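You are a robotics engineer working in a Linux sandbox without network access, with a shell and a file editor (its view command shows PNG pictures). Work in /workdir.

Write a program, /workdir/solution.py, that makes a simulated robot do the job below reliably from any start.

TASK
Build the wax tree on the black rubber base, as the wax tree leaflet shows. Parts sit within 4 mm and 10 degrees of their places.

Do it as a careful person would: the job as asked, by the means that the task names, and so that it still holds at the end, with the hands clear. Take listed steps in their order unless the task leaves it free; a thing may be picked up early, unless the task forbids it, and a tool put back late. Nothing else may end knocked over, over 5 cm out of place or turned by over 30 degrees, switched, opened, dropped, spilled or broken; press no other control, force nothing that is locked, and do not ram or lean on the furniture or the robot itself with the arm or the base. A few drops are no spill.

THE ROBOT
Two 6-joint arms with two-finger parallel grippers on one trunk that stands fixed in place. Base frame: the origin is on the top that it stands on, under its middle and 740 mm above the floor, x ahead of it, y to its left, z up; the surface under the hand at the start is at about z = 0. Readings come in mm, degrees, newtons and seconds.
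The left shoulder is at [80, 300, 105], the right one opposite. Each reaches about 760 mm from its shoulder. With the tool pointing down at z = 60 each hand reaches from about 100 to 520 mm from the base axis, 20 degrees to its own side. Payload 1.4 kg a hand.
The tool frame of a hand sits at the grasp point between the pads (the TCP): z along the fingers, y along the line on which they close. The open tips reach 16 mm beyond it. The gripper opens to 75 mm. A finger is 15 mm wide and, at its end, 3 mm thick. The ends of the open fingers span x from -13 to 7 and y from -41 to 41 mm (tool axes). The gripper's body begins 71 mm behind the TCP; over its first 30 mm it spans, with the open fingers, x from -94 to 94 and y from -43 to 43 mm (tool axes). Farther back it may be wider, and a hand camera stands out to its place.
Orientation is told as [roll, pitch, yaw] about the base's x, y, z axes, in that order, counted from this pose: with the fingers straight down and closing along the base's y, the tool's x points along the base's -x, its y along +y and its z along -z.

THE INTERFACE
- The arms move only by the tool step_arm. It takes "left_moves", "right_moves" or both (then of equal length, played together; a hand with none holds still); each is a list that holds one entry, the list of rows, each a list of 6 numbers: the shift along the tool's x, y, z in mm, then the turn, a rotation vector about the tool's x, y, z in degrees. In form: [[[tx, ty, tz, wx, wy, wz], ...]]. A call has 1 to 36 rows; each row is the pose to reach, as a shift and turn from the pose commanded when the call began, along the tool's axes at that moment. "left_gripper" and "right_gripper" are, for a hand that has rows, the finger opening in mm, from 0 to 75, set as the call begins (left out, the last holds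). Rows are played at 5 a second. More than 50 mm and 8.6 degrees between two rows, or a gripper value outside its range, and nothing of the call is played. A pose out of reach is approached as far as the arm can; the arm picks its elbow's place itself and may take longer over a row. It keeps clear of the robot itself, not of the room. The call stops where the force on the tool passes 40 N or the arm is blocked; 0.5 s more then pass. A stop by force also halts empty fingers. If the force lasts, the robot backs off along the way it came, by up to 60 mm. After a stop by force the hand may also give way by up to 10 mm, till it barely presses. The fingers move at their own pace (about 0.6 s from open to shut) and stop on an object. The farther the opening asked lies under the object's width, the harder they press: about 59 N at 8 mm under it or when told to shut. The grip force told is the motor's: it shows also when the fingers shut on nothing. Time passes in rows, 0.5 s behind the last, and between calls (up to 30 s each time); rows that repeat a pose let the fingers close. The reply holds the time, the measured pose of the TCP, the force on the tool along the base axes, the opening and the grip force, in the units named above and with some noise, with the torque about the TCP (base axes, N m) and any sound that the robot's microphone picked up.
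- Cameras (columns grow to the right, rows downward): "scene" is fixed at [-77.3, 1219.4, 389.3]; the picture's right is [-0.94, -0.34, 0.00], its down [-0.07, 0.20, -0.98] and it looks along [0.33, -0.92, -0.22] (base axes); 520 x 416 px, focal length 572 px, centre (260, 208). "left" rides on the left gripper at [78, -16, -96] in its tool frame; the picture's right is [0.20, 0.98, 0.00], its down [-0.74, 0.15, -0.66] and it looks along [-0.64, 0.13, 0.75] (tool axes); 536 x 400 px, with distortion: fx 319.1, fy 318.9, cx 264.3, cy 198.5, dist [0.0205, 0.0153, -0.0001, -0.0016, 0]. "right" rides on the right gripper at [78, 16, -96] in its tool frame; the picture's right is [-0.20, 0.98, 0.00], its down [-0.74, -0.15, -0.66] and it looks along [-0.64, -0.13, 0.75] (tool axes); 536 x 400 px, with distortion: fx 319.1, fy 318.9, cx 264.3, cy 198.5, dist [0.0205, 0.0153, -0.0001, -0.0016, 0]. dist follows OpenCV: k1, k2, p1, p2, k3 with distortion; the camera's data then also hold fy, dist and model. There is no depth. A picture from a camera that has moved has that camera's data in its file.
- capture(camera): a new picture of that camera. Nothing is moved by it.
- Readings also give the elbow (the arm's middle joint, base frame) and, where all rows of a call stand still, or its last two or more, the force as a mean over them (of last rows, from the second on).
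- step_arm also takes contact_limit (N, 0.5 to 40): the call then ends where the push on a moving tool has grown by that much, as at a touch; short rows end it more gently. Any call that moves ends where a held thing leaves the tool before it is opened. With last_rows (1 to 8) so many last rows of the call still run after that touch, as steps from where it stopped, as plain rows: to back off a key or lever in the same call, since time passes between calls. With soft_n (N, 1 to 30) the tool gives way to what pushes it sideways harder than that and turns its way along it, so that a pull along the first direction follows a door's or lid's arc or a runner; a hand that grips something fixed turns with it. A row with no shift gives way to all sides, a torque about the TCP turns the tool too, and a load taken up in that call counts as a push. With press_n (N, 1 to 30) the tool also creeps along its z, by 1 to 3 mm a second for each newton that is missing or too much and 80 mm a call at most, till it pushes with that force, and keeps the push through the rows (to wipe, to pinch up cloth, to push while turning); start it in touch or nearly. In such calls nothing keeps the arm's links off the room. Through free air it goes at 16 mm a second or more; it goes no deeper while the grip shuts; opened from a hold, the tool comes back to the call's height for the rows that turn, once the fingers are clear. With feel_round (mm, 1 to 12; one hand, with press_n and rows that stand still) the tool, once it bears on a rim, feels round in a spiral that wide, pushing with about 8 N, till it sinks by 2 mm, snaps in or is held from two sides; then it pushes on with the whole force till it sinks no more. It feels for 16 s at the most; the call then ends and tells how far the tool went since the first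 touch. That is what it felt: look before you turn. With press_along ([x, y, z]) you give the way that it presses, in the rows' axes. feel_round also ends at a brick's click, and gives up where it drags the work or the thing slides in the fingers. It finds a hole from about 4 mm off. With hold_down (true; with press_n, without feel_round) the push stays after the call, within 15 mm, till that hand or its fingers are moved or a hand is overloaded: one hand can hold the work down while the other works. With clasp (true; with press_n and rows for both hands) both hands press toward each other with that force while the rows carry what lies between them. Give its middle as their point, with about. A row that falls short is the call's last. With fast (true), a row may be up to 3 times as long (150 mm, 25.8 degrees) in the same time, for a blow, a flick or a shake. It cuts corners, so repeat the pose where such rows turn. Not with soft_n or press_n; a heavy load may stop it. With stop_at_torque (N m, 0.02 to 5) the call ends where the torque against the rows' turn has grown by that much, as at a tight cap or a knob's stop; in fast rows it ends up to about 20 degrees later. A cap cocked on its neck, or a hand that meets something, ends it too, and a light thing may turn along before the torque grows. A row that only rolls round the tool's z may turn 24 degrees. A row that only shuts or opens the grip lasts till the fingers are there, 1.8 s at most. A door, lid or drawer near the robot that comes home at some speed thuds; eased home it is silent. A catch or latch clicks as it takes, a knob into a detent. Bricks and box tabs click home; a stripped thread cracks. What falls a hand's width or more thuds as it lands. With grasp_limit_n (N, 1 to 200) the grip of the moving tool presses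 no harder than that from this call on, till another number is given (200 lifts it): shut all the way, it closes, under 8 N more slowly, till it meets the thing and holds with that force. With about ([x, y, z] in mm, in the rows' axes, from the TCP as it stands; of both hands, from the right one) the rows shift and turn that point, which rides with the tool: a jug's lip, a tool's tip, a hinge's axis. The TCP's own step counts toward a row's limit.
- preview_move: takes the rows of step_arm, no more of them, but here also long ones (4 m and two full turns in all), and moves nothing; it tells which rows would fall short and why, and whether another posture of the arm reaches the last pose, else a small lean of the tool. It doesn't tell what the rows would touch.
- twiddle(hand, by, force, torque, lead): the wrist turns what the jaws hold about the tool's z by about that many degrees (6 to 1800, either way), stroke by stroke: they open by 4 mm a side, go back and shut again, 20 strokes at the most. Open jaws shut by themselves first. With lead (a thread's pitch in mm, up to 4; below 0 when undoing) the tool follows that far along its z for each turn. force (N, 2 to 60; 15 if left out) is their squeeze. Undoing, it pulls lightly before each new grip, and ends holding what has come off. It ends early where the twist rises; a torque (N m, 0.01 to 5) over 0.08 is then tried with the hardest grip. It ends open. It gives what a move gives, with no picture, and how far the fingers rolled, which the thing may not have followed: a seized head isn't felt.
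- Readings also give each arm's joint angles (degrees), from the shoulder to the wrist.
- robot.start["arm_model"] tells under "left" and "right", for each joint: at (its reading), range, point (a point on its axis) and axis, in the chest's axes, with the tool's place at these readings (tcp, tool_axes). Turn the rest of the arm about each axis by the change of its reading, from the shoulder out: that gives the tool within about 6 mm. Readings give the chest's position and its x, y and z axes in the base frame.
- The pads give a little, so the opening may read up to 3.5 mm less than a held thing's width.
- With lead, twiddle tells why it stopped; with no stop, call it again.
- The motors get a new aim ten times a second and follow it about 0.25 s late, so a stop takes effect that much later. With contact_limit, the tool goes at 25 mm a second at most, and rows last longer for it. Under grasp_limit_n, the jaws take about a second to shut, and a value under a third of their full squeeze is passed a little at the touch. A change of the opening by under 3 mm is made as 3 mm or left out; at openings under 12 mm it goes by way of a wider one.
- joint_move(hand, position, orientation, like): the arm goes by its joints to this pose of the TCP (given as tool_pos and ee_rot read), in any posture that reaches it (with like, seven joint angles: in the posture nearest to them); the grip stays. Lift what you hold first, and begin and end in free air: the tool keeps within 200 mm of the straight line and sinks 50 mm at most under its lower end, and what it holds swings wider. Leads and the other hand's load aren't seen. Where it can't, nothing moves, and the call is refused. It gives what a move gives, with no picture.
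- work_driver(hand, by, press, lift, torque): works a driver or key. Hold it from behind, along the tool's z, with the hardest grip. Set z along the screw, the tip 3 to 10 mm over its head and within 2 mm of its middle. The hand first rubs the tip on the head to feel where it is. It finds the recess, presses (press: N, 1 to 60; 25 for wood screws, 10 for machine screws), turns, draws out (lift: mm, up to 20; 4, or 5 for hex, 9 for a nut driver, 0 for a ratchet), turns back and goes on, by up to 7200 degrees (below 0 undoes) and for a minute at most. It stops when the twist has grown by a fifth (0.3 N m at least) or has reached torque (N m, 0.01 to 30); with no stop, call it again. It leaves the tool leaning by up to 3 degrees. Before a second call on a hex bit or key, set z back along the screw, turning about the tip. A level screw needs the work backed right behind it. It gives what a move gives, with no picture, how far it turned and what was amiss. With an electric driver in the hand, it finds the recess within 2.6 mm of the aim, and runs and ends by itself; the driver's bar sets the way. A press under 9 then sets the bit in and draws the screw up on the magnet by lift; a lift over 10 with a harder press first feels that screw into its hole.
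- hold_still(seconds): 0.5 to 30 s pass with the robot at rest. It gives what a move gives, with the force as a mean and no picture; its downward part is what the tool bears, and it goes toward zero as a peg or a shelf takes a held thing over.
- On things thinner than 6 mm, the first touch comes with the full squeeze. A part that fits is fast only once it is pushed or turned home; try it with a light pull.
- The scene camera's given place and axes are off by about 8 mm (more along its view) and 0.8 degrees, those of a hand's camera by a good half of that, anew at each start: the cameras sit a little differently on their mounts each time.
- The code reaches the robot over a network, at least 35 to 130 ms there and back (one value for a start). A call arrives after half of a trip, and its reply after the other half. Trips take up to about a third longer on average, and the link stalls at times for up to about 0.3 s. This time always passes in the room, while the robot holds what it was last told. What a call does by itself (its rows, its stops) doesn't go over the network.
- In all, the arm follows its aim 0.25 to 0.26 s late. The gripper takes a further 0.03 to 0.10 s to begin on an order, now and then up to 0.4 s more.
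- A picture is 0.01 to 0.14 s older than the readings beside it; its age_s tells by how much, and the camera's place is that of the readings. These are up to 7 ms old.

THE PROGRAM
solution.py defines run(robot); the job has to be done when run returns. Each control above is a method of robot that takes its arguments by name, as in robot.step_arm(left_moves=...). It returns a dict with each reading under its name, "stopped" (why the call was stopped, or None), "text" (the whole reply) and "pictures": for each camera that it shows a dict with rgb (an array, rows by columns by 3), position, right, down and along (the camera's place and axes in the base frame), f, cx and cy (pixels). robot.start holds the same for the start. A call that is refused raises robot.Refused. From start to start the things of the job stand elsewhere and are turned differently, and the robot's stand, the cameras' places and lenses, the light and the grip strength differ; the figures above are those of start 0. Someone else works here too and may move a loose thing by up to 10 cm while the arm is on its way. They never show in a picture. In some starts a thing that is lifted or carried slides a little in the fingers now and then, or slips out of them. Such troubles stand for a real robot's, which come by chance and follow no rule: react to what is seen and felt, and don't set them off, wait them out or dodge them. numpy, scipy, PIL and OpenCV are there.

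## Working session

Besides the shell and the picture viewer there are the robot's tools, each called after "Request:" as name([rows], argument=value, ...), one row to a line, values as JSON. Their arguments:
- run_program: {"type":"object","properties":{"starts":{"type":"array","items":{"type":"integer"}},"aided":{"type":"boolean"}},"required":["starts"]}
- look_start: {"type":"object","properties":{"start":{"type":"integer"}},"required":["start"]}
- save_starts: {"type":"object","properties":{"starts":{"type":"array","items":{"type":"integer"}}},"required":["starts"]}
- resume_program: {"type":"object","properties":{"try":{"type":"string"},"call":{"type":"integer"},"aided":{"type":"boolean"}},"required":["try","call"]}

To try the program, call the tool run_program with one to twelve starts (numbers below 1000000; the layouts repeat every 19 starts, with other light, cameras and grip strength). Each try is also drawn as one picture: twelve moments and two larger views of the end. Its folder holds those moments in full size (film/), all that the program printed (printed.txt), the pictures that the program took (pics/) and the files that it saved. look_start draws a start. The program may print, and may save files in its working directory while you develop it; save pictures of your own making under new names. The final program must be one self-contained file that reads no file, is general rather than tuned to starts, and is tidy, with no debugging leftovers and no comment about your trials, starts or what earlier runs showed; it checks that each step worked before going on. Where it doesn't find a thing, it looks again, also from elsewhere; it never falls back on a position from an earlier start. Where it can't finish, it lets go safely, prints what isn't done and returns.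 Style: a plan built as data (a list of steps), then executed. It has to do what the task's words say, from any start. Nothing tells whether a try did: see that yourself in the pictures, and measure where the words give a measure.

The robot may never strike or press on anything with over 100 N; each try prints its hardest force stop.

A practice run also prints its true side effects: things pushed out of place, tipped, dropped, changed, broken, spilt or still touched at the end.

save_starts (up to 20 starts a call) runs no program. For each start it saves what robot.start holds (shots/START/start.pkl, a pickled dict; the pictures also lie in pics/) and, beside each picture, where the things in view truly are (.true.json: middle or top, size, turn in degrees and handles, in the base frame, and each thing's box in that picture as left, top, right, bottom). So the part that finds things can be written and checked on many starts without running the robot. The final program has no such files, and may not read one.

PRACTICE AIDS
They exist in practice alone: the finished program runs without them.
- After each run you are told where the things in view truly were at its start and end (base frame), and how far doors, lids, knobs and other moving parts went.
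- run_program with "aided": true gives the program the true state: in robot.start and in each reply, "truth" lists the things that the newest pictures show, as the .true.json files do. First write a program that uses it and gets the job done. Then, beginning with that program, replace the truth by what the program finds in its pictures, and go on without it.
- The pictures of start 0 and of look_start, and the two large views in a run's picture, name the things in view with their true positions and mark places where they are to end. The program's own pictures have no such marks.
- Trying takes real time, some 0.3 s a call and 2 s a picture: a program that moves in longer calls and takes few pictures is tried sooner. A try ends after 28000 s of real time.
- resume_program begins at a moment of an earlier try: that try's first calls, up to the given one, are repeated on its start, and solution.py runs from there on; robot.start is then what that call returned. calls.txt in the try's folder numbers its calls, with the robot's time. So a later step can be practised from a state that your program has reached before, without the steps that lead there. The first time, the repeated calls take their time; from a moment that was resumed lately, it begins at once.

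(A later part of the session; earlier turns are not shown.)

Request:
run_program(starts=[0], aided=true)

```text
start 0: the program ran to its end; ended at 3 s after 8 calls; force stops 0; side effects: none; picture: runs/003_start0/film.png
truly, at the start (base frame, mm): rubber sprue base middle [385.0, 41.0, 13.0], turned 142.0 degrees; wax sprue button middle [147.0, 178.0, 21.0], turned -57.0 degrees; wax runner wheel middle [281.0, 267.0, 29.0], turned -57.0 degrees; wax ring pattern middle [292.0, -172.0, 24.0], turned -96.0 degrees; wax ring pattern middle [338.0, -177.0, 24.0], turned -96.0 degrees; wax ring pattern middle [384.0, -181.0, 24.0], turned -96.0 degrees; wax ring pattern middle [430.0, -186.0, 24.0], turned -96.0 degrees; wax ring pattern middle [475.0, -190.0, 24.0], turned -96.0 degrees; wax runner wheel middle [416.0, 433.0, 29.0], turned -86.0 degrees; wax crescent pattern middle [297.0, -122.0, 20.0], turned -96.0 degrees; wax crescent pattern middle [343.0, -127.0, 20.0], turned -96.0 degrees; wax crescent pattern middle [389.0, -132.0, 20.0], turned -96.0 degrees; wax crescent pattern middle [435.0, -136.0, 20.0], turned -96.0 degrees; wax crescent pattern middle [480.0, -141.0, 20.0], turned -96.0 degrees; wax runner wheel middle [419.0, 335.0, 29.0], turned -81.0 degrees; wax drop pattern middle [244.0, 166.0, 24.0], turned -87.0 degrees
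truly, at the end (base frame, mm): rubber sprue base middle [385.0, 41.0, 13.0], turned 142.0 degrees; wax sprue button middle [147.0, 178.0, 21.0], turned -57.0 degrees; wax runner wheel middle [281.0, 267.0, 29.0], turned -57.0 degrees; wax ring pattern middle [292.0, -172.0, 24.0], turned -96.0 degrees; wax ring pattern middle [338.0, -177.0, 24.0], turned -96.0 degrees; wax ring pattern middle [384.0, -181.0, 24.0], turned -96.0 degrees; wax ring pattern middle [430.0, -186.0, 24.0], turned -96.0 degrees; wax ring pattern middle [475.0, -190.0, 24.0], turned -96.0 degrees; wax runner wheel middle [416.0, 433.0, 29.0], turned -86.0 degrees; wax crescent pattern middle [297.0, -122.0, 20.0], turned -96.0 degrees; wax crescent pattern middle [343.0, -127.0, 20.0], turned -96.0 degrees; wax crescent pattern middle [389.0, -132.0, 20.0], turned -96.0 degrees; wax crescent pattern middle [435.0, -136.0, 20.0], turned -96.0 degrees; wax crescent pattern middle [480.0, -141.0, 20.0], turned -96.0 degrees; wax runner wheel middle [419.0, 335.0, 29.0], turned -81.0 degrees; wax drop pattern middle [244.0, 166.0, 24.0], turned -87.0 degrees
right_tool_pos', 'right_ee_rot', 'right_contact_force', 'right_mean force', 'right_moment', 'right_opening', 'right_gripper_force', 'right_joint angles', 'right_elbow', 'chest position', 'chest axes', 'truth', 'pictures'])
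{'name': 'rubber sprue base', 'centre': [385.0, 41.0, 13.0], 'size': [110.0, 110.0, 26.0], 'yaw': 142.0, 'tilt': 0, 'foot_top_z': [0.0, 26.0]}
{'name': 'wax sprue button', 'centre': [147.0, 178.0, 21.0], 'size': [19.0, 19.0, 41.0], 'yaw': -57.0, 'tilt': 0, 'foot_top_z': [0.0, 41.0]}
{'name': 'wax runner wheel', 'centre': [281.0, 267.0, 29.0], 'size': [68.0, 66.0, 57.0], 'yaw': -57.0, 'tilt': 0, 'foot_top_z': [0.0, 57.0]}
{'name': 'wax ring pattern', 'centre': [292.0, -172.0, 24.0], 'size': [21.0, 8.0, 38.0], 'yaw': -96.0, 'tilt': 0, 'foot_top_z': [5.0, 43.0]}
{'name': 'wax ring pattern', 'centre': [338.0, -177.0, 24.0], 'size': [21.0, 8.0, 38.0], 'yaw': -96.0, 'tilt': 0, 'foot_top_z': [5.0, 43.0]}
{'name': 'wax ring pattern', 'centre': [384.0, -181.0, 24.0], 'size': [21.0, 8.0, 38.0], 'yaw': -96.0, 'tilt': 0, 'foot_top_z': [5.0, 43.0]}
{'name': 'wax ring pattern', 'centre': [430.0, -186.0, 24.0], 'size': [21.0, 8.0, 38.0], 'yaw': -96.0, 'tilt': 0, 'foot_top_z': [5.0, 43.0]}
{'name': 'wax ring pattern', 'centre': [475.0, -190.0, 24.0], 'size': [21.0, 8.0, 38.0], 'yaw': -96.0, 'tilt': 0, 'foot_top_z': [5.0, 43.0]}
{'name': 'wax runner wheel', 'centre': [416.0, 433.0, 29.0], 'size': [68.0, 66.0, 57.0], 'yaw': -86.0, 'tilt': 0, 'foot_top_z': [0.0, 57.0]}
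{'name': 'wax crescent pattern', 'centre': [297.0, -122.0, 20.0], 'size': [22.0, 6.0, 30.0], 'yaw': -96.0, 'tilt': 0, 'foot_top_z': [5.0, 35.0]}
{'name': 'wax crescent pattern', 'centre': [343.0, -127.0, 20.0], 'size': [22.0, 6.0, 30.0], 'yaw': -96.0, 'tilt': 0, 'foot_top_z': [5.0, 35.0]}
{'name': 'wax crescent pattern', 'centre': [389.0, -132.0, 20.0], 'size': [22.0, 6.0, 30.0], 'yaw': -96.0, 'tilt': 0, 'foot_top_z': [5.0, 35.0]}
{'name': 'wax crescent pattern', 'centre': [435.0, -136.0, 20.0], 'size': [22.0, 6.0, 30.0], 'yaw': -96.0, 'tilt': 0, 'foot_top_z': [5.0, 35.0]}
{'name': 'wax crescent pattern', 'centre': [480.0, -141.0, 20.0], 'size': [22.0, 6.0, 30.0], 'yaw': -96.0, 'tilt': 0, 'foot_top_z': [5.0, 35.0]}
{'name': 'wax runner wheel', 'centre': [419.0, 335.0, 29.0], 'size': [68.0, 66.0, 57.0], 'yaw': -81.0, 'tilt': 0, 'foot_top_z': [0.0, 57.0]}
{'name': 'wax drop pattern', 'centre': [244.0, 166.0, 24.0], 'size': [17.0, 6.0, 37.0], 'yaw': -87.0, 'tilt': 0, 'foot_top_z': [5.0, 42.0]}
```

```bash
cd /workdir; ls -R runs/003_start0 | head -50; cat runs/003_start0/calls.txt | cut -c1-300; grep -v "^{'name" runs/003_start0/printed.txt | grep -v '^right_\|^chest' | cut -c1-420
```

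```text
runs/003_start0:
calls.txt
film
film.png
pics
printed.txt
solution.py

runs/003_start0/film:
00_0s.png
01_0s.png
02_0s.png
03_0s.png
04_0s.png
05_0s.png
06_3s.png
07_3s.png
08_3s.png
09_3s.png
10_3s.png
11_3s.png

runs/003_start0/pics:
000_left.json
000_left.png
000_right.json
000_right.png
000_scene.json
000_scene.png
002_left.json
002_left.png
1 1.1 s joint_move
2 1.2 s capture
3 2.3 s step_arm
4 2.4 s preview_move
5 3.4 s hold_still
['Refused', 'start']
[{'name': 'rubber sprue base', 'centre': [385.0, 41.0, 13.0], 'size': [110.0, 110.0, 26.0], 'yaw': 142.0, 'tilt': 0, 'foot_top_z': [0.0, 26.0]}, {'name': 'wax sprue button', 'centre': [147.0, 178.0, 21.0], 'size': [19.0, 19.0, 41.0], 'yaw': -57.0, 'tilt': 0, 'foot_top_z': [0.0, 41.0]}, {'name': 'wax runner wheel', 'centre': [281.0, 267.0, 29.0], 'size': [68.0, 66.0, 57.0], 'yaw': -57.0, 'tilt': 0, 'foot_top_z': [0.0,
time_s: 1.1
left_tool_pos: [329.9, 145.4, 256.6]
left_ee_rot: [-2.2, -26.2, -2.4]
left_contact_force: [-0.9, 1.4, -0.3]
left_moment: [-0.07, -0.05, -0.04]
left_opening: 74.9
left_gripper_force: 0.1
left_joint angles: [31.8, 1.8, 0.0, 72.6, 81.4, 100.6, 26.7]
left_elbow: [84.1, 285.0, 369.0]
dict_keys(['stopped', 'text', 'time_s', 'left_tool_pos', 'left_ee_rot', 'left_contact_force', 'left_moment', 'left_opening', 'left_gripper_force', 'left_joint angles', 'left_elbow', 'right_tool_pos', 'right_ee_rot', 'right_contact_force', 'right_moment', 'right_opening', 'right_gripper_force', 'right_joint angles', 'right_elbow', 'chest position', 'chest axes', 'truth', 'pictures'])
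taken dict_keys(['stopped', 'text', 'taken', 'truth', 'pictures'])
refused it found no way there; nothing moved
refused it found no way there; nothing moved
refused it found no way there; nothing moved
time_s: 2.3
left_tool_pos: [330.7, 148.8, 252.7]
left_ee_rot: [-1.1, -26.0, -0.4]
left_contact_force: [0.4, -1.0, 1.2]
left_moment: [-0.03, 0.01, -0.03]
left_opening: 74.9
left_gripper_force: 0.0
left_joint angles: [31.9, 2.0, 0.0, 73.1, 81.8, 102.3, 28.7]
left_elbow: [85.2, 285.1, 369.1]
left joints allow a turn about the tool's z of: [160.0, -90.0]
left hand would fall short: row 2 (row 2: joint 4 at its end (1 is at the shoulder); short by 346.0 mm and 0.0 degrees; no clear posture reaches the last pose from here) dict_keys(['stopped', 'text', 'left hand would fall short', 'truth', 'pictures'])
time_s: 3.4
left_tool_pos: [330.6, 148.8, 252.4]
left_ee_rot: [-1.1, -25.9, -0.4]
left_contact_force: [0.5, 0.2, 1.1]
left_mean force: [0.16, -0.02, 1.31]
left_moment: [0.0, 0.06, -0.06]
left_opening: 74.9
left_gripper_force: 0.0
left_joint angles: [31.9, 2.0, 0.0, 73.2, 81.8, 102.3, 28.7]
left_elbow: [85.2, 285.1, 369.1]
```

```bash
cd /workdir; cat runs/003_start0/printed.txt | sed -n 24,50p | cut -c1-700; python3 -c "
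from PIL import Image
im=Image.open('runs/003_start0/pics/002_left.png').rotate(180); im.resize((1340,1000),Image.LANCZOS).save('v/a.png')"
```

```text
refused it found no way there; nothing moved
refused it found no way there; nothing moved
refused it found no way there; nothing moved
time_s: 2.3
left_tool_pos: [330.7, 148.8, 252.7]
left_ee_rot: [-1.1, -26.0, -0.4]
left_contact_force: [0.4, -1.0, 1.2]
left_moment: [-0.03, 0.01, -0.03]
left_opening: 74.9
left_gripper_force: 0.0
left_joint angles: [31.9, 2.0, 0.0, 73.1, 81.8, 102.3, 28.7]
left_elbow: [85.2, 285.1, 369.1]
right_tool_pos: [397.8, -293.4, 120.7]
right_ee_rot: [0.7, 1.2, -0.4]
right_contact_force: [-0.4, 0.9, 1.3]
right_moment: [-0.01, 0.0, -0.01]
right_opening: 74.9
right_gripper_force: 0.0
right_joint angles: [0.7, 25.8, 0.0, 74.0, 81.4, 89.3, 1.1]
right_elbow: [195.1, -298.0, 343.0]
left joints allow a turn about the tool's z of: [160.0, -90.0]
chest position: [-0.0, -0.0, 105.2]
chest axes: [[1.0, 0.0, 0.0], [0.0, 1.0, 0.0], [0.0, 0.0, 1.0]] dict_keys(['stopped', 'text', 'time_s', 'left_tool_pos', 'left_ee_rot', 'left_contact_force', 'left_moment', 'left_opening', 'left_gripper_force', 'left_joint angles', 'left_elbow', 'right_tool_pos', 'right_ee_rot', 'right_contact_force', 'right_moment', 'right_opening', 'right_gripper_force', 'right_joint angles', 'right_elbow', "left joints allow a turn about the tool's z of", 'chest position', 'chest axes', 'truth', 'pictures']) dict_keys([])
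left hand would fall short: row 2 (row 2: joint 4 at its end (1 is at the shoulder); short by 346.0 mm and 0.0 degrees; no clear posture reaches the last pose from here) dict_keys(['stopped', 'text', 'left hand would fall short', 'truth', 'pictures'])
time_s: 3.4
left_tool_pos: [330.6, 148.8, 252.4]
left_ee_rot: [-1.1, -25.9, -0.4]
```

View /workdir/v/a.png

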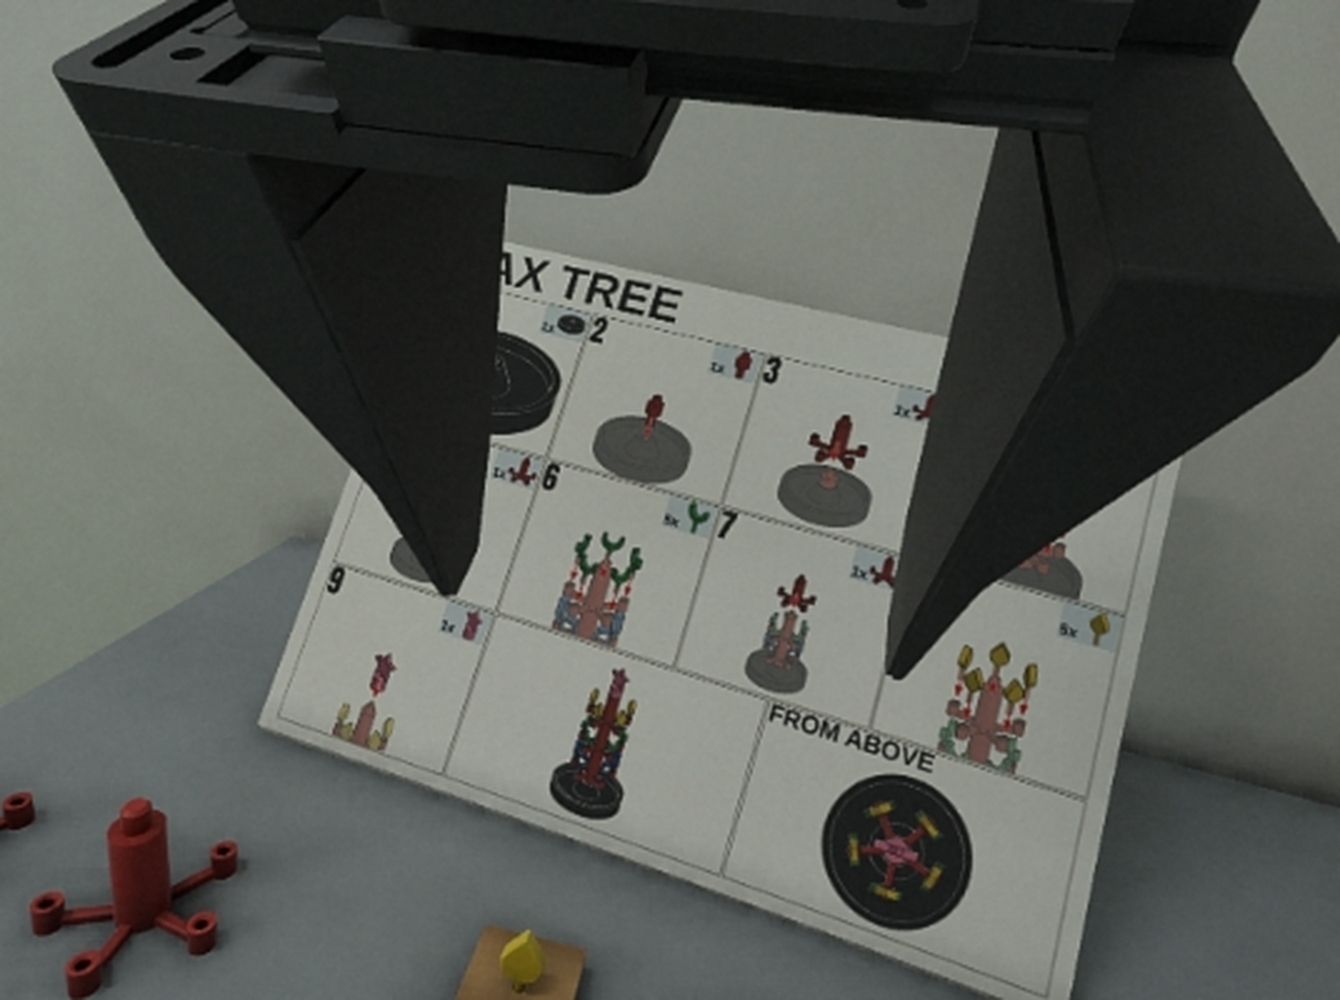

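```bash
cd /workdir; cat > /tmp/k.py <<'E'
import pickle,numpy as np
np.set_printoptions(precision=2,suppress=True,linewidth=200)
rows=[]
for s in range(19):
    d=pickle.load(open(f'shots/{s}/start.pkl','rb'))
    for h in('left','right'):
        m=d['arm_model'][h]; P=np.array(m['point']);A=np.array(m['axis']);q=np.array(m['at']);T=np.array(m['tool_axes']);tcp=np.array(m['tcp'])
        n=A[1]; rad=np.cross(n,[0,0,1])
        ang=lambda v:np.degrees(np.arctan2(v@rad,v[2]))
        u=np.cross(A[5],n); u*=-np.sign(u[2])
        l4=(P[5]-P[4])@u
        W=P[4]+l4*u
        l5=(tcp-W)@T[2]; off=T@(tcp-W)
        a2=ang(P[3]-P[1]);a3=ang(P[4]-P[3]);a4=ang(u)%360
        a5=np.degrees(np.arcsin(T[2]@n))
        x5=np.cross(n,u)
        a6=np.degrees(np.arctan2(T[0]@np.cross(T[2],x5),T[0]@x5))
        sg=1 if h=='right' else -1
        r=[np.degrees(np.arctan2(rad[1],rad[0]))-sg*q[0],np.linalg.norm(P[3]-P[1]),np.linalg.norm(P[4]-P[3]),l4,*off,a2-q[1],a3-a2+q[3],a4-a3-q[4],a5+sg*(q[5]-90),a6-sg*q[6], (P[4]-P[0])@n]
        rows.append(r)
        if s<3: print(h,np.array(r),q,a3-a2)
    print(s,d['left_tool_pos'],d['left_ee_rot'],d['right_tool_pos'],d['right_ee_rot'],d['chest position'],[(round(p['f']),p['rgb'].shape[:2],p.get('model')) for p in d['pictures'].values()]) 
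print(np.mean(rows,0),np.std(rows,0))
E
python3 /tmp/k.py; python3 -c "
import pickle,numpy as np
from scipy.spatial.transform import Rotation as Ro
np.set_printoptions(precision=3,suppress=True,linewidth=200)
for s in range(19):
    d=pickle.load(open(f'shots/{s}/start.pkl','rb'))
    for h in ['left']:
        R=Ro.from_euler('xyz',d[h+'_ee_rot'],degrees=True).as_matrix()@np.diag([-1,1,-1]);p=d['pictures'][h]
        print(s,R.T@(p['position']-d[h+'_tool_pos']),R.T@p['along'],R.T@p['right'],p['f'],p.get('fy'),p['cx'],p['cy'],p.get('dist'))
"; which gcc cc g++ clang; python3 -c "import numba" ; pip list 2>/dev/null | head -40
```

```text
left [  0.   264.04 252.25  73.92  44.07  -0.02 166.34   0.   139.91  13.75   0.    -0.    -0.01] [ 0.7  25.1   0.   76.83 78.62 89.28  1.  ] 63.08210862966004
right [  0.   264.01 252.22  73.98  44.02  -0.07 166.33   0.01 134.12  13.78  -0.     0.01   0.06] [ 0.61 25.84  0.   73.95 81.41 89.28  1.06] 60.17396982208701
0 [397.8, 293.0, 112.5] [-0.7, 0.6, 0.3] [397.7, -293.7, 120.8] [0.7, 1.2, -0.5] [-0.0, -0.0, 105.2] [(572, (416, 520), None), (319, (400, 536), 'radial'), (319, (400, 536), 'radial')]
left [  0.   264.   252.24  74.03  44.01  -0.04 166.32  -0.01 140.03  13.78  -0.     0.    -0.  ] [ 0.57 25.04  0.   76.9  78.6  89.26  1.12] 63.12643653710917
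right [  0.   264.01 252.22  73.98  43.93  -0.01 166.31  -0.   134.06  13.77   0.    -0.     0.07] [ 0.67 25.9   0.   73.91 81.25 89.09  1.09] 60.14795671498815
1 [397.6, 293.6, 112.4] [-0.7, 0.6, 0.5] [398.5, -292.4, 120.5] [0.9, 1.1, -0.4] [0.0, -0.1, 105.0] [(572, (416, 520), None), (319, (400, 536), 'radial'), (319, (400, 536), 'radial')]
left [  0.01 264.03 252.22  74.03  43.99   0.07 166.27  -0.   148.17  13.76  -0.     0.01  -0.02] [-62.49  22.41   0.    80.96  76.59  90.46 -61.42] 67.20863795324676
right [  0.   264.07 252.16  74.01  43.99  -0.   166.28   0.01 186.56  13.76  -0.     0.01   0.01] [  0.58   4.64   0.   100.16  75.91  89.24   1.02] 86.39703833416708
2 [187.1, 630.6, 110.8] [0.3, 0.4, 1.1] [306.5, -294.4, 124.1] [0.7, 0.7, -0.4] [0.1, 0.1, 105.1] [(462, (416, 520), None), (319, (400, 536), 'radial'), (319, (400, 536), 'radial')]
3 [397.2, 293.1, 115.7] [-0.8, 0.8, 0.4] [398.2, -293.4, 122.1] [0.6, 0.8, -0.2] [-0.0, -0.2, 105.1] [(572, (416, 520), None), (319, (400, 536), 'radial'), (319, (400, 536), 'radial')]
4 [398.2, 293.2, 115.5] [-0.9, 0.5, 0.6] [305.5, -293.8, 123.8] [0.9, 1.1, -0.4] [0.1, 0.2, 105.0] [(460, (416, 520), None), (319, (400, 536), 'radial'), (319, (400, 536), 'radial')]
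5 [397.7, 292.6, 116.4] [-0.8, 0.7, 0.3] [398.7, -293.2, 120.5] [0.9, 1.2, -0.4] [0.0, 0.1, 104.9] [(572, (416, 520), None), (319, (400, 536), 'radial'), (319, (400, 536), 'radial')]
6 [398.4, 293.1, 118.0] [-0.8, 0.6, 0.3] [306.6, -294.0, 129.5] [0.8, -0.7, -0.3] [0.1, -0.0, 105.1] [(498, (416, 520), None), (319, (400, 536), 'radial'), (319, (400, 536), 'radial')]
7 [396.7, 293.1, 113.0] [-0.9, 0.8, 0.4] [397.9, -292.5, 121.1] [0.8, 1.2, -0.4] [0.1, 0.1, 105.0] [(478, (416, 520), None), (319, (400, 536), 'radial'), (319, (400, 536), 'radial')]
8 [397.8, 292.9, 116.8] [-0.9, 0.6, 0.3] [306.7, -294.2, 124.3] [0.7, 0.6, -0.2] [0.0, -0.1, 105.0] [(461, (416, 520), None), (319, (400, 536), 'radial'), (319, (400, 536), 'radial')]
9 [397.5, 293.3, 115.6] [-0.7, 0.6, 0.3] [306.5, -294.9, 123.8] [0.8, 0.8, 0.3] [-0.1, -0.1, 105.1] [(572, (416, 520), None), (319, (400, 536), 'radial'), (319, (400, 536), 'radial')]
10 [397.6, 292.3, 111.6] [-1.0, 0.6, 0.4] [399.0, -293.1, 120.4] [1.0, 1.0, -0.6] [-0.1, 0.0, 105.1] [(534, (416, 520), None), (319, (400, 536), 'radial'), (319, (400, 536), 'radial')]
11 [398.1, 293.1, 112.1] [-0.8, 0.5, 0.2] [397.8, -294.4, 120.5] [1.0, 1.2, 1.1] [0.1, 0.1, 104.8] [(483, (416, 520), None), (319, (400, 536), 'radial'), (319, (400, 536), 'radial')]
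12 [397.6, 292.8, 112.9] [-0.9, 0.5, 0.3] [398.6, -292.9, 121.1] [0.8, 1.1, -0.4] [-0.1, -0.0, 104.9] [(572, (416, 520), None), (319, (400, 536), 'radial'), (319, (400, 536), 'radial')]
13 [397.4, 293.4, 112.6] [-0.7, 0.7, 0.5] [397.8, -293.2, 121.2] [1.0, 1.2, -0.5] [-0.1, -0.3, 105.0] [(402, (416, 520), None), (319, (400, 536), 'radial'), (319, (400, 536), 'radial')]
14 [397.7, 293.4, 113.2] [-0.8, 0.5, 0.3] [397.1, -293.0, 120.8] [0.8, 1.4, -0.4] [-0.2, -0.0, 104.9] [(520, (416, 520), None), (319, (400, 536), 'radial'), (319, (400, 536), 'radial')]
15 [397.6, 292.6, 117.7] [-0.9, 0.7, 0.3] [399.0, -293.7, 120.8] [0.6, 0.9, -0.3] [-0.0, 0.1, 105.0] [(572, (416, 520), None), (319, (400, 536), 'radial'), (319, (400, 536), 'radial')]
16 [396.7, 293.4, 113.0] [-0.6, 0.8, 0.4] [388.3, -219.6, 121.2] [0.5, 1.2, 0.5] [0.1, 0.1, 105.1] [(572, (416, 520), None), (319, (400, 536), 'radial'), (319, (400, 536), 'radial')]
17 [397.6, 293.7, 112.1] [-0.7, 0.6, 0.4] [397.6, -294.1, 120.9] [0.6, 1.2, -0.4] [0.1, -0.1, 104.9] [(572, (416, 520), None), (319, (400, 536), 'radial'), (319, (400, 536), 'radial')]
18 [398.7, 293.0, 112.1] [-0.8, 0.4, 0.1] [397.8, -293.9, 120.4] [0.8, 1.3, -0.4] [0.0, 0.1, 105.1] [(572, (416, 520), None), (319, (400, 536), 'radial'), (319, (400, 536), 'radial')]
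[  0.   264.03 252.24  74.01  44.    -0.   166.3   -0.   143.65  13.76   0.    -0.     0.  ] [ 0.    0.02  0.04  0.05  0.04  0.05  0.04  0.01 16.96  0.01  0.    0.    0.04]
0 [ 79.185 -15.362 -95.796] [-0.643  0.133  0.754] [ 0.203  0.979 -0.   ] 319.1 318.9 264.3 198.5 [ 0.021  0.015 -0.    -0.002  0.   ]
1 [ 78.94  -15.496 -96.096] [-0.644  0.133  0.754] [0.204 0.979 0.001] 319.1 318.9 264.3 198.5 [ 0.021  0.015 -0.    -0.002  0.   ]
2 [ 78.589 -15.305 -95.935] [-0.643  0.132  0.754] [0.202 0.979 0.   ] 319.1 318.9 264.3 198.5 [ 0.021  0.015 -0.    -0.002  0.   ]
3 [ 78.754 -15.206 -96.307] [-0.642  0.135  0.754] [ 0.204  0.979 -0.002] 319.1 318.9 264.3 198.5 [ 0.021  0.015 -0.    -0.002  0.   ]
4 [ 78.393 -15.498 -95.988] [-0.643  0.134  0.754] [ 0.204  0.979 -0.001] 319.1 318.9 264.3 198.5 [ 0.021  0.015 -0.    -0.002  0.   ]
5 [ 78.858 -15.537 -96.136] [-0.644  0.135  0.753] [ 0.203  0.979 -0.001] 319.1 318.9 264.3 198.5 [ 0.021  0.015 -0.    -0.002  0.   ]
6 [ 78.485 -15.236 -95.98 ] [-0.642  0.133  0.755] [0.203 0.979 0.   ] 319.1 318.9 264.3 198.5 [ 0.021  0.015 -0.    -0.002  0.   ]
7 [ 78.345 -15.368 -95.686] [-0.643  0.132  0.754] [0.203 0.979 0.002] 319.1 318.9 264.3 198.5 [ 0.021  0.015 -0.    -0.002  0.   ]
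8 [ 78.587 -15.505 -96.051] [-0.644  0.134  0.753] [ 0.202  0.979 -0.002] 319.1 318.9 264.3 198.5 [ 0.021  0.015 -0.    -0.002  0.   ]
9 [ 78.49  -15.77  -96.098] [-0.643  0.135  0.754] [ 0.203  0.979 -0.002] 319.1 318.9 264.3 198.5 [ 0.021  0.015 -0.    -0.002  0.   ]
10 [ 78.913 -15.438 -96.224] [-0.644  0.135  0.753] [ 0.203  0.979 -0.001] 319.1 318.9 264.3 198.5 [ 0.021  0.015 -0.    -0.002  0.   ]
11 [ 78.893 -15.172 -96.213] [-0.642  0.132  0.755] [0.202 0.979 0.001] 319.1 318.9 264.3 198.5 [ 0.021  0.015 -0.    -0.002  0.   ]
12 [ 78.616 -15.403 -95.988] [-0.642  0.134  0.755] [ 0.204  0.979 -0.   ] 319.1 318.9 264.3 198.5 [ 0.021  0.015 -0.    -0.002  0.   ]
13 [ 78.706 -15.198 -95.967] [-0.644  0.131  0.753] [0.201 0.979 0.001] 319.1 318.9 264.3 198.5 [ 0.021  0.015 -0.    -0.002  0.   ]
14 [ 78.414 -15.033 -95.819] [-0.642  0.132  0.755] [0.203 0.979 0.002] 319.1 318.9 264.3 198.5 [ 0.021  0.015 -0.    -0.002  0.   ]
15 [ 78.858 -15.407 -96.214] [-0.643  0.132  0.754] [ 0.201  0.979 -0.   ] 319.1 318.9 264.3 198.5 [ 0.021  0.015 -0.    -0.002  0.   ]
16 [ 78.656 -15.369 -96.256] [-0.644  0.134  0.753] [ 0.204  0.979 -0.   ] 319.1 318.9 264.3 198.5 [ 0.021  0.015 -0.    -0.002  0.   ]
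17 [ 78.414 -15.336 -96.204] [-0.642  0.133  0.755] [0.204 0.979 0.001] 319.1 318.9 264.3 198.5 [ 0.021  0.015 -0.    -0.002  0.   ]
18 [ 78.901 -15.61  -96.343] [-0.643  0.135  0.754] [ 0.205  0.979 -0.001] 319.1 318.9 264.3 198.5 [ 0.021  0.015 -0.    -0.002  0.   ]which: no gcc in (/usr/local/sbin:/usr/local/bin:/usr/sbin:/usr/bin:/sbin:/bin)
which: no cc in (/usr/local/sbin:/usr/local/bin:/usr/sbin:/usr/bin:/sbin:/bin)
which: no g++ in (/usr/local/sbin:/usr/local/bin:/usr/sbin:/usr/bin:/sbin:/bin)
which: no clang in (/usr/local/sbin:/usr/local/bin:/usr/sbin:/usr/bin:/sbin:/bin)
Traceback (most recent call last):
  File "<string>", line 1, in <module>
    import numba
ModuleNotFoundError: No module named 'numba'
```

```bash
cd /workdir; mkdir -p x; cat > x/lib.py <<'E'
import numpy as np, pickle
from scipy.spatial.transform import Rotation as Ro
np.set_printoptions(precision=2,suppress=True,linewidth=200)
R0=np.diag([-1.,1,-1])
SG={'left':-1,'right':1}
def rot(v): return Ro.from_rotvec(v,degrees=True).as_matrix()
def rotvec(R): return Ro.from_matrix(R).as_rotvec(degrees=True)
def pose(p,R=np.eye(3)):
    T=np.eye(4);T[:3,:3]=R;T[:3,3]=p;return T
def rpy_pose(p,o): return pose(p,Ro.from_euler('xyz',o,degrees=True).as_matrix()@R0)
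def rpy(T): return Ro.from_matrix(T[:3,:3]@R0).as_euler('xyz',degrees=True)
inv=np.linalg.inv
Z=np.array([0,0,1.])
def fk(h,q):
    az,q2,q3,q4,a5,a6=np.radians(q)
    rad=np.array([np.cos(az),np.sin(az),0]);n=np.cross(Z,rad)
    d=lambda a:np.sin(a)*rad+np.cos(a)*Z
    u=d(q2+q3+q4)
    W=np.array([60,-300*SG[h],105.05])+20*rad+264*d(q2)+252.24*d(q2+q3-np.radians(13.76))+74*u
    z=np.cos(a5)*u+np.sin(a5)*n; x5=np.cross(n,u)
    x=np.cos(a6)*x5+np.sin(a6)*np.cross(z,x5)
    return pose(W+44*x+166.3*z,np.c_[x,np.cross(z,x),z])
def ik(h,T):
    x,z=T[:3,0],T[:3,2]
    W=T[:3,3]-44*x-166.3*z-np.array([60,-300*SG[h],105.05])
    az=np.arctan2(W[1],W[0]);rad=np.array([np.cos(az),np.sin(az),0]);n=np.cross(Z,rad)
    a5=np.arcsin(z@n);a4=np.arctan2(z@rad,z[2])%(2*np.pi);u=np.sin(a4)*rad+np.cos(a4)*Z
    x5=np.cross(n,u);a6=np.arctan2(x@np.cross(z,x5),x@x5)
    V=W-74*u;r=V@rad-20;L=np.hypot(r,V[2])
    c=(L*L-264**2-252.24**2)/(2*264*252.24)
    if abs(c)>1: return None
    e=np.arccos(c);q2=np.arctan2(r,V[2])-np.arctan2(252.24*np.sin(e),264+252.24*c)
    q3=e+np.radians(13.76)
    return np.degrees([az,q2,q3,a4-q2-q3,a5,a6])
def jq(h,r):
    a=r[h+'_joint angles'];s=SG[h]
    return np.array([s*a[0],a[1],a[3],a[4],-s*(a[5]-90),s*a[6]])
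def ok(q): return q is not None and -88<q[1]<118 and 2<q[2]<175 and abs(q[3])<87.5 and abs(q[4])<88 and abs(q[5])<117
class Arm:
    def __init__(s,robot,h,log):
        s.r=robot;s.h=h;s.last=robot.start;s.log=log;s.cmd=None
    def meas(s): return rpy_pose(s.last[s.h+'_tool_pos'],s.last[s.h+'_ee_rot'])
    def q(s): return ik(s.h,s.meas())
    def jm(s,T):
        s.last=s.r.joint_move(hand=s.h,position=list(T[:3,3]),orientation=list(rpy(T)));s.cmd=T
    def rows(s,Ts,grip=None,**k):
        rows=[]
        for T in Ts:
            D=inv(s.cmd)@T;rows.append([float(v) for v in np.r_[D[:3,3],rotvec(D[:3,:3])]])
        k[s.h+'_moves']=[rows]
        if grip is not None:k[s.h+'_gripper']=grip
        s.last=s.r.step_arm(**k);s.cmd=Ts[-1]
        ex={a:b for a,b in s.last.items() if not a.startswith(('left_','right_','chest','truth','pictures','text','time_s','left joints','right joints')) and b}
        if ex: print('   !!',ex)
        return s.last
    def lin(s,T,step=30,hold=0,**k):
        d=T[:3,3]-s.cmd[:3,3];w=rotvec(s.cmd[:3,:3].T@T[:3,:3])
        n=int(max(1,np.ceil(np.linalg.norm(d)/step),np.ceil(np.linalg.norm(w)/7)))
        Ts=[pose(s.cmd[:3,3]+d*i/n,s.cmd[:3,:3]@rot(w*i/n)) for i in range(1,n+1)]+[T]*hold
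        for t in Ts:
            if not ok(ik(s.h,t)): print('WARN ik',t[:3,3],ik(s.h,t));break
        for i in range(0,len(Ts),36): s.rows(Ts[i:i+36],**k)
    def jlin(s,T,**k):
        a,b=ik(s.h,s.cmd),ik(s.h,T)
        if not ok(b): print('WARN ik',T[:3,3],b); return False
        n=int(max(1,np.ceil(np.abs(b-a).max()/4)))
        Ts=[fk(s.h,a+(b-a)*i/n) for i in range(1,n+1)]
        for i in range(0,len(Ts),20): s.rows(Ts[i:i+20],**k)
        return True
    def cap(s,tag='',cam=None):
        r=s.r.capture(camera=cam or s.h);p=r['pictures'][cam or s.h]
        s.log.append(dict(tag=tag,h=s.h,pic=p,T=s.meas(),cmd=s.cmd,read={k:v for k,v in s.last.items() if k not in('pictures','truth')},truth=r.get('truth')))
        return s.log[-1]
    def show(s,tag=''):
        r=s.last;h=s.h
        print(tag,r['time_s'],r[h+'_tool_pos'],r[h+'_ee_rot'],'F',r[h+'_contact_force'],'op',r[h+'_opening'],r[h+'_gripper_force'],'dq',s.q()-ik(h,s.cmd))
def tool(p,yaw,tilt): return pose(p,rot([0,0,yaw])@rot([0,-tilt,0])@R0)
E
cat > solution.py <<'E'
import sys; sys.path.insert(0,'/workdir/x')
from lib import *
def run(robot):
    log=[];L=Arm(robot,'left',log)
    L.jm(tool([400,280,150],0,15))
    for p,yaw,tilt in [([490,40,70],-10,35),([480,160,75],-10,35),([470,250,75],-10,35),([520,20,160],-10,35),([520,150,160],-10,35),([560,20,235],-10,40),([560,130,235],-10,40),
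        ([385,41,100],-30,0),([395,35,55],-30,0),([385,41,120],-30,0),([419,335,120],0,0),([430,335,85],0,0),([460,335,90],0,-30),([380,335,85],0,20),([315,365,90],10,0),([200,200,110],-30,0),([150,175,70],-50,0)]:
        if L.jlin(tool(p,yaw,tilt)):
            L.show();L.cap()
    pickle.dump(log,open('log.pkl','wb'))
E
```

```text
(no output)
```

Request:
run_program(starts=[0], aided=true)

```text
start 0: the program ran to its end; ended at 30 s after 25 calls; force stops 0; side effects: none; picture: runs/004_start0/film.png
truly, at the start (base frame, mm): rubber sprue base middle [385.0, 41.0, 13.0], turned 142.0 degrees; wax sprue button middle [147.0, 178.0, 21.0], turned -57.0 degrees; wax runner wheel middle [281.0, 267.0, 29.0], turned -57.0 degrees; wax ring pattern middle [292.0, -172.0, 24.0], turned -96.0 degrees; wax ring pattern middle [338.0, -177.0, 24.0], turned -96.0 degrees; wax ring pattern middle [384.0, -181.0, 24.0], turned -96.0 degrees; wax ring pattern middle [430.0, -186.0, 24.0], turned -96.0 degrees; wax ring pattern middle [475.0, -190.0, 24.0], turned -96.0 degrees; wax runner wheel middle [416.0, 433.0, 29.0], turned -86.0 degrees; wax crescent pattern middle [297.0, -122.0, 20.0], turned -96.0 degrees; wax crescent pattern middle [343.0, -127.0, 20.0], turned -96.0 degrees; wax crescent pattern middle [389.0, -132.0, 20.0], turned -96.0 degrees; wax crescent pattern middle [435.0, -136.0, 20.0], turned -96.0 degrees; wax crescent pattern middle [480.0, -141.0, 20.0], turned -96.0 degrees; wax runner wheel middle [419.0, 335.0, 29.0], turned -81.0 degrees; wax drop pattern middle [244.0, 166.0, 24.0], turned -87.0 degrees
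truly, at the end (base frame, mm): rubber sprue base middle [385.0, 41.0, 13.0], turned 142.0 degrees; wax sprue button middle [147.0, 178.0, 21.0], turned -57.0 degrees; wax runner wheel middle [281.0, 267.0, 29.0], turned -57.0 degrees; wax ring pattern middle [384.0, -181.0, 24.0], turned -96.0 degrees; wax ring pattern middle [430.0, -186.0, 24.0], turned -96.0 degrees; wax ring pattern middle [475.0, -190.0, 24.0], turned -96.0 degrees; wax runner wheel middle [416.0, 433.0, 29.0], turned -86.0 degrees; wax crescent pattern middle [343.0, -127.0, 20.0], turned -96.0 degrees; wax crescent pattern middle [389.0, -132.0, 20.0], turned -96.0 degrees; wax crescent pattern middle [435.0, -136.0, 20.0], turned -96.0 degrees; wax crescent pattern middle [480.0, -141.0, 20.0], turned -96.0 degrees; wax runner wheel middle [419.0, 335.0, 29.0], turned -81.0 degrees; wax drop pattern middle [244.0, 166.0, 24.0], turned -87.0 degrees; wax drop pattern middle [290.0, 169.0, 24.0], turned -87.0 degrees; wax drop pattern middle [336.0, 171.0, 24.0], turned -87.0 degrees; wax drop pattern middle [382.0, 174.0, 24.0], turned -87.0 degrees
 3.3 [480.0, 47.6, 68.3] [0.3, -32.6, -11.6] F [-2.9, 2.6, -1.8] op 74.9 0.0 dq [ 0.52 -1.07  1.2   1.89 -1.62  1.33]
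 5.2 [479.4, 161.4, 68.1] [0.5, -33.2, -9.0] F [2.7, -0.8, 0.2] op 74.9 0.0 dq [-0.06  1.58 -1.22  1.6   0.81 -1.07]
 6.7 [470.0, 248.2, 68.7] [0.1, -33.4, -8.6] F [2.9, -0.6, 0.9] op 74.9 0.0 dq [-0.59  1.54 -1.02  1.04  1.28 -1.61]
 11.2 [520.6, 20.6, 167.6] [-1.0, -36.0, -10.6] F [-5.0, 3.9, -3.0] op 74.9 0.1 dq [ 0.35 -1.67  1.67 -1.49 -1.14  1.12]
 13.7 [517.6, 148.7, 148.2] [0.6, -32.7, -9.3] F [3.7, -1.7, 2.6] op 74.9 0.1 dq [-0.44  1.71 -0.72  1.48  0.9  -1.18]
WARN ik [560.  20. 235.] None
WARN ik [560. 130. 235.] None
WARN ik [385.  41. 100.] [-37.74  46.97  44.17  88.86   0.    -7.74]
 15.9 [400.5, 36.9, 59.6] [0.3, -1.8, -29.3] F [-4.8, 3.1, -1.7] op 74.9 0.2 dq [ 0.46 -1.33  1.04 -1.45  0.54 -0.23]
WARN ik [385.  41. 120.] [-37.74  49.77  34.35  95.87   0.    -7.74]
 18.8 [426.3, 334.9, 113.6] [0.5, -0.2, 0.7] F [3.8, 0.9, 1.3] op 74.9 0.1 dq [-0.22  1.53 -0.94 -0.83  0.48 -0.92]
 19.9 [428.0, 336.0, 96.4] [0.6, -0.4, 0.5] F [-0.1, 0.6, 1.2] op 74.9 0.0 dq [-0.01 -0.93 -1.2   1.69  0.57 -0.51]
WARN ik [460. 335.  90.] None
 22.6 [377.0, 332.7, 82.0] [0.2, -17.9, 0.2] F [2.4, -0.4, 0.6] op 74.9 0.2 dq [-0.61  1.24 -0.92  1.73  0.67 -0.69]
 24.5 [316.7, 362.3, 88.9] [-0.6, -1.3, 8.7] F [-3.0, -0.6, -1.2] op 74.9 0.0 dq [-0.37 -0.92  1.08 -1.42 -0.7   0.93]
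 27.8 [207.5, 198.6, 109.6] [-0.6, -0.7, -30.5] F [2.4, -0.2, 0.7] op 74.9 0.0 dq [ 1.12  0.89 -0.72 -0.89 -0.57  1.62]
 29.5 [150.1, 176.4, 72.2] [-0.5, 1.3, -50.0] F [1.8, -1.9, 1.8] op 74.9 0.0 dq [ 0.74  0.96 -0.96  1.28 -0.56  0.74]
```

```bash
cd /workdir; ls runs/004_start0; cat > x/sheet.py <<'E'
import sys,pickle,cv2,numpy as np
def sheet(ims,out,cols=3,scale=1.0,labels=None):
    ims=[cv2.resize(i,None,fx=scale,fy=scale,interpolation=cv2.INTER_CUBIC) for i in ims]
    h=max(i.shape[0] for i in ims);w=max(i.shape[1] for i in ims)
    W=np.zeros((h*((len(ims)+cols-1)//cols),w*cols,3),np.uint8)
    for k,i in enumerate(ims):
        i=i.copy()
        cv2.putText(i,str(labels[k] if labels else k),(3,14),0,0.5,(255,255,0),1)
        W[h*(k//cols):h*(k//cols)+i.shape[0],w*(k%cols):w*(k%cols)+i.shape[1]]=i
    cv2.imwrite(out,W[...,::-1])
E
python3 -c "
import sys;sys.path.insert(0,'x')
from sheet import *
L=pickle.load(open('runs/004_start0/log.pkl','rb'))
sheet([l['pic']['rgb'][::-1,::-1][130:,60:480] for l in L[:5]],'v/a.png',2,2.2)
sheet([l['pic']['rgb'][::-1,::-1][130:,60:480] for l in L[5:]],'v/b.png',3,1.5)
"
```

```text
calls.txt
film
film.png
log.pkl
pics
printed.txt
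solution.py
```

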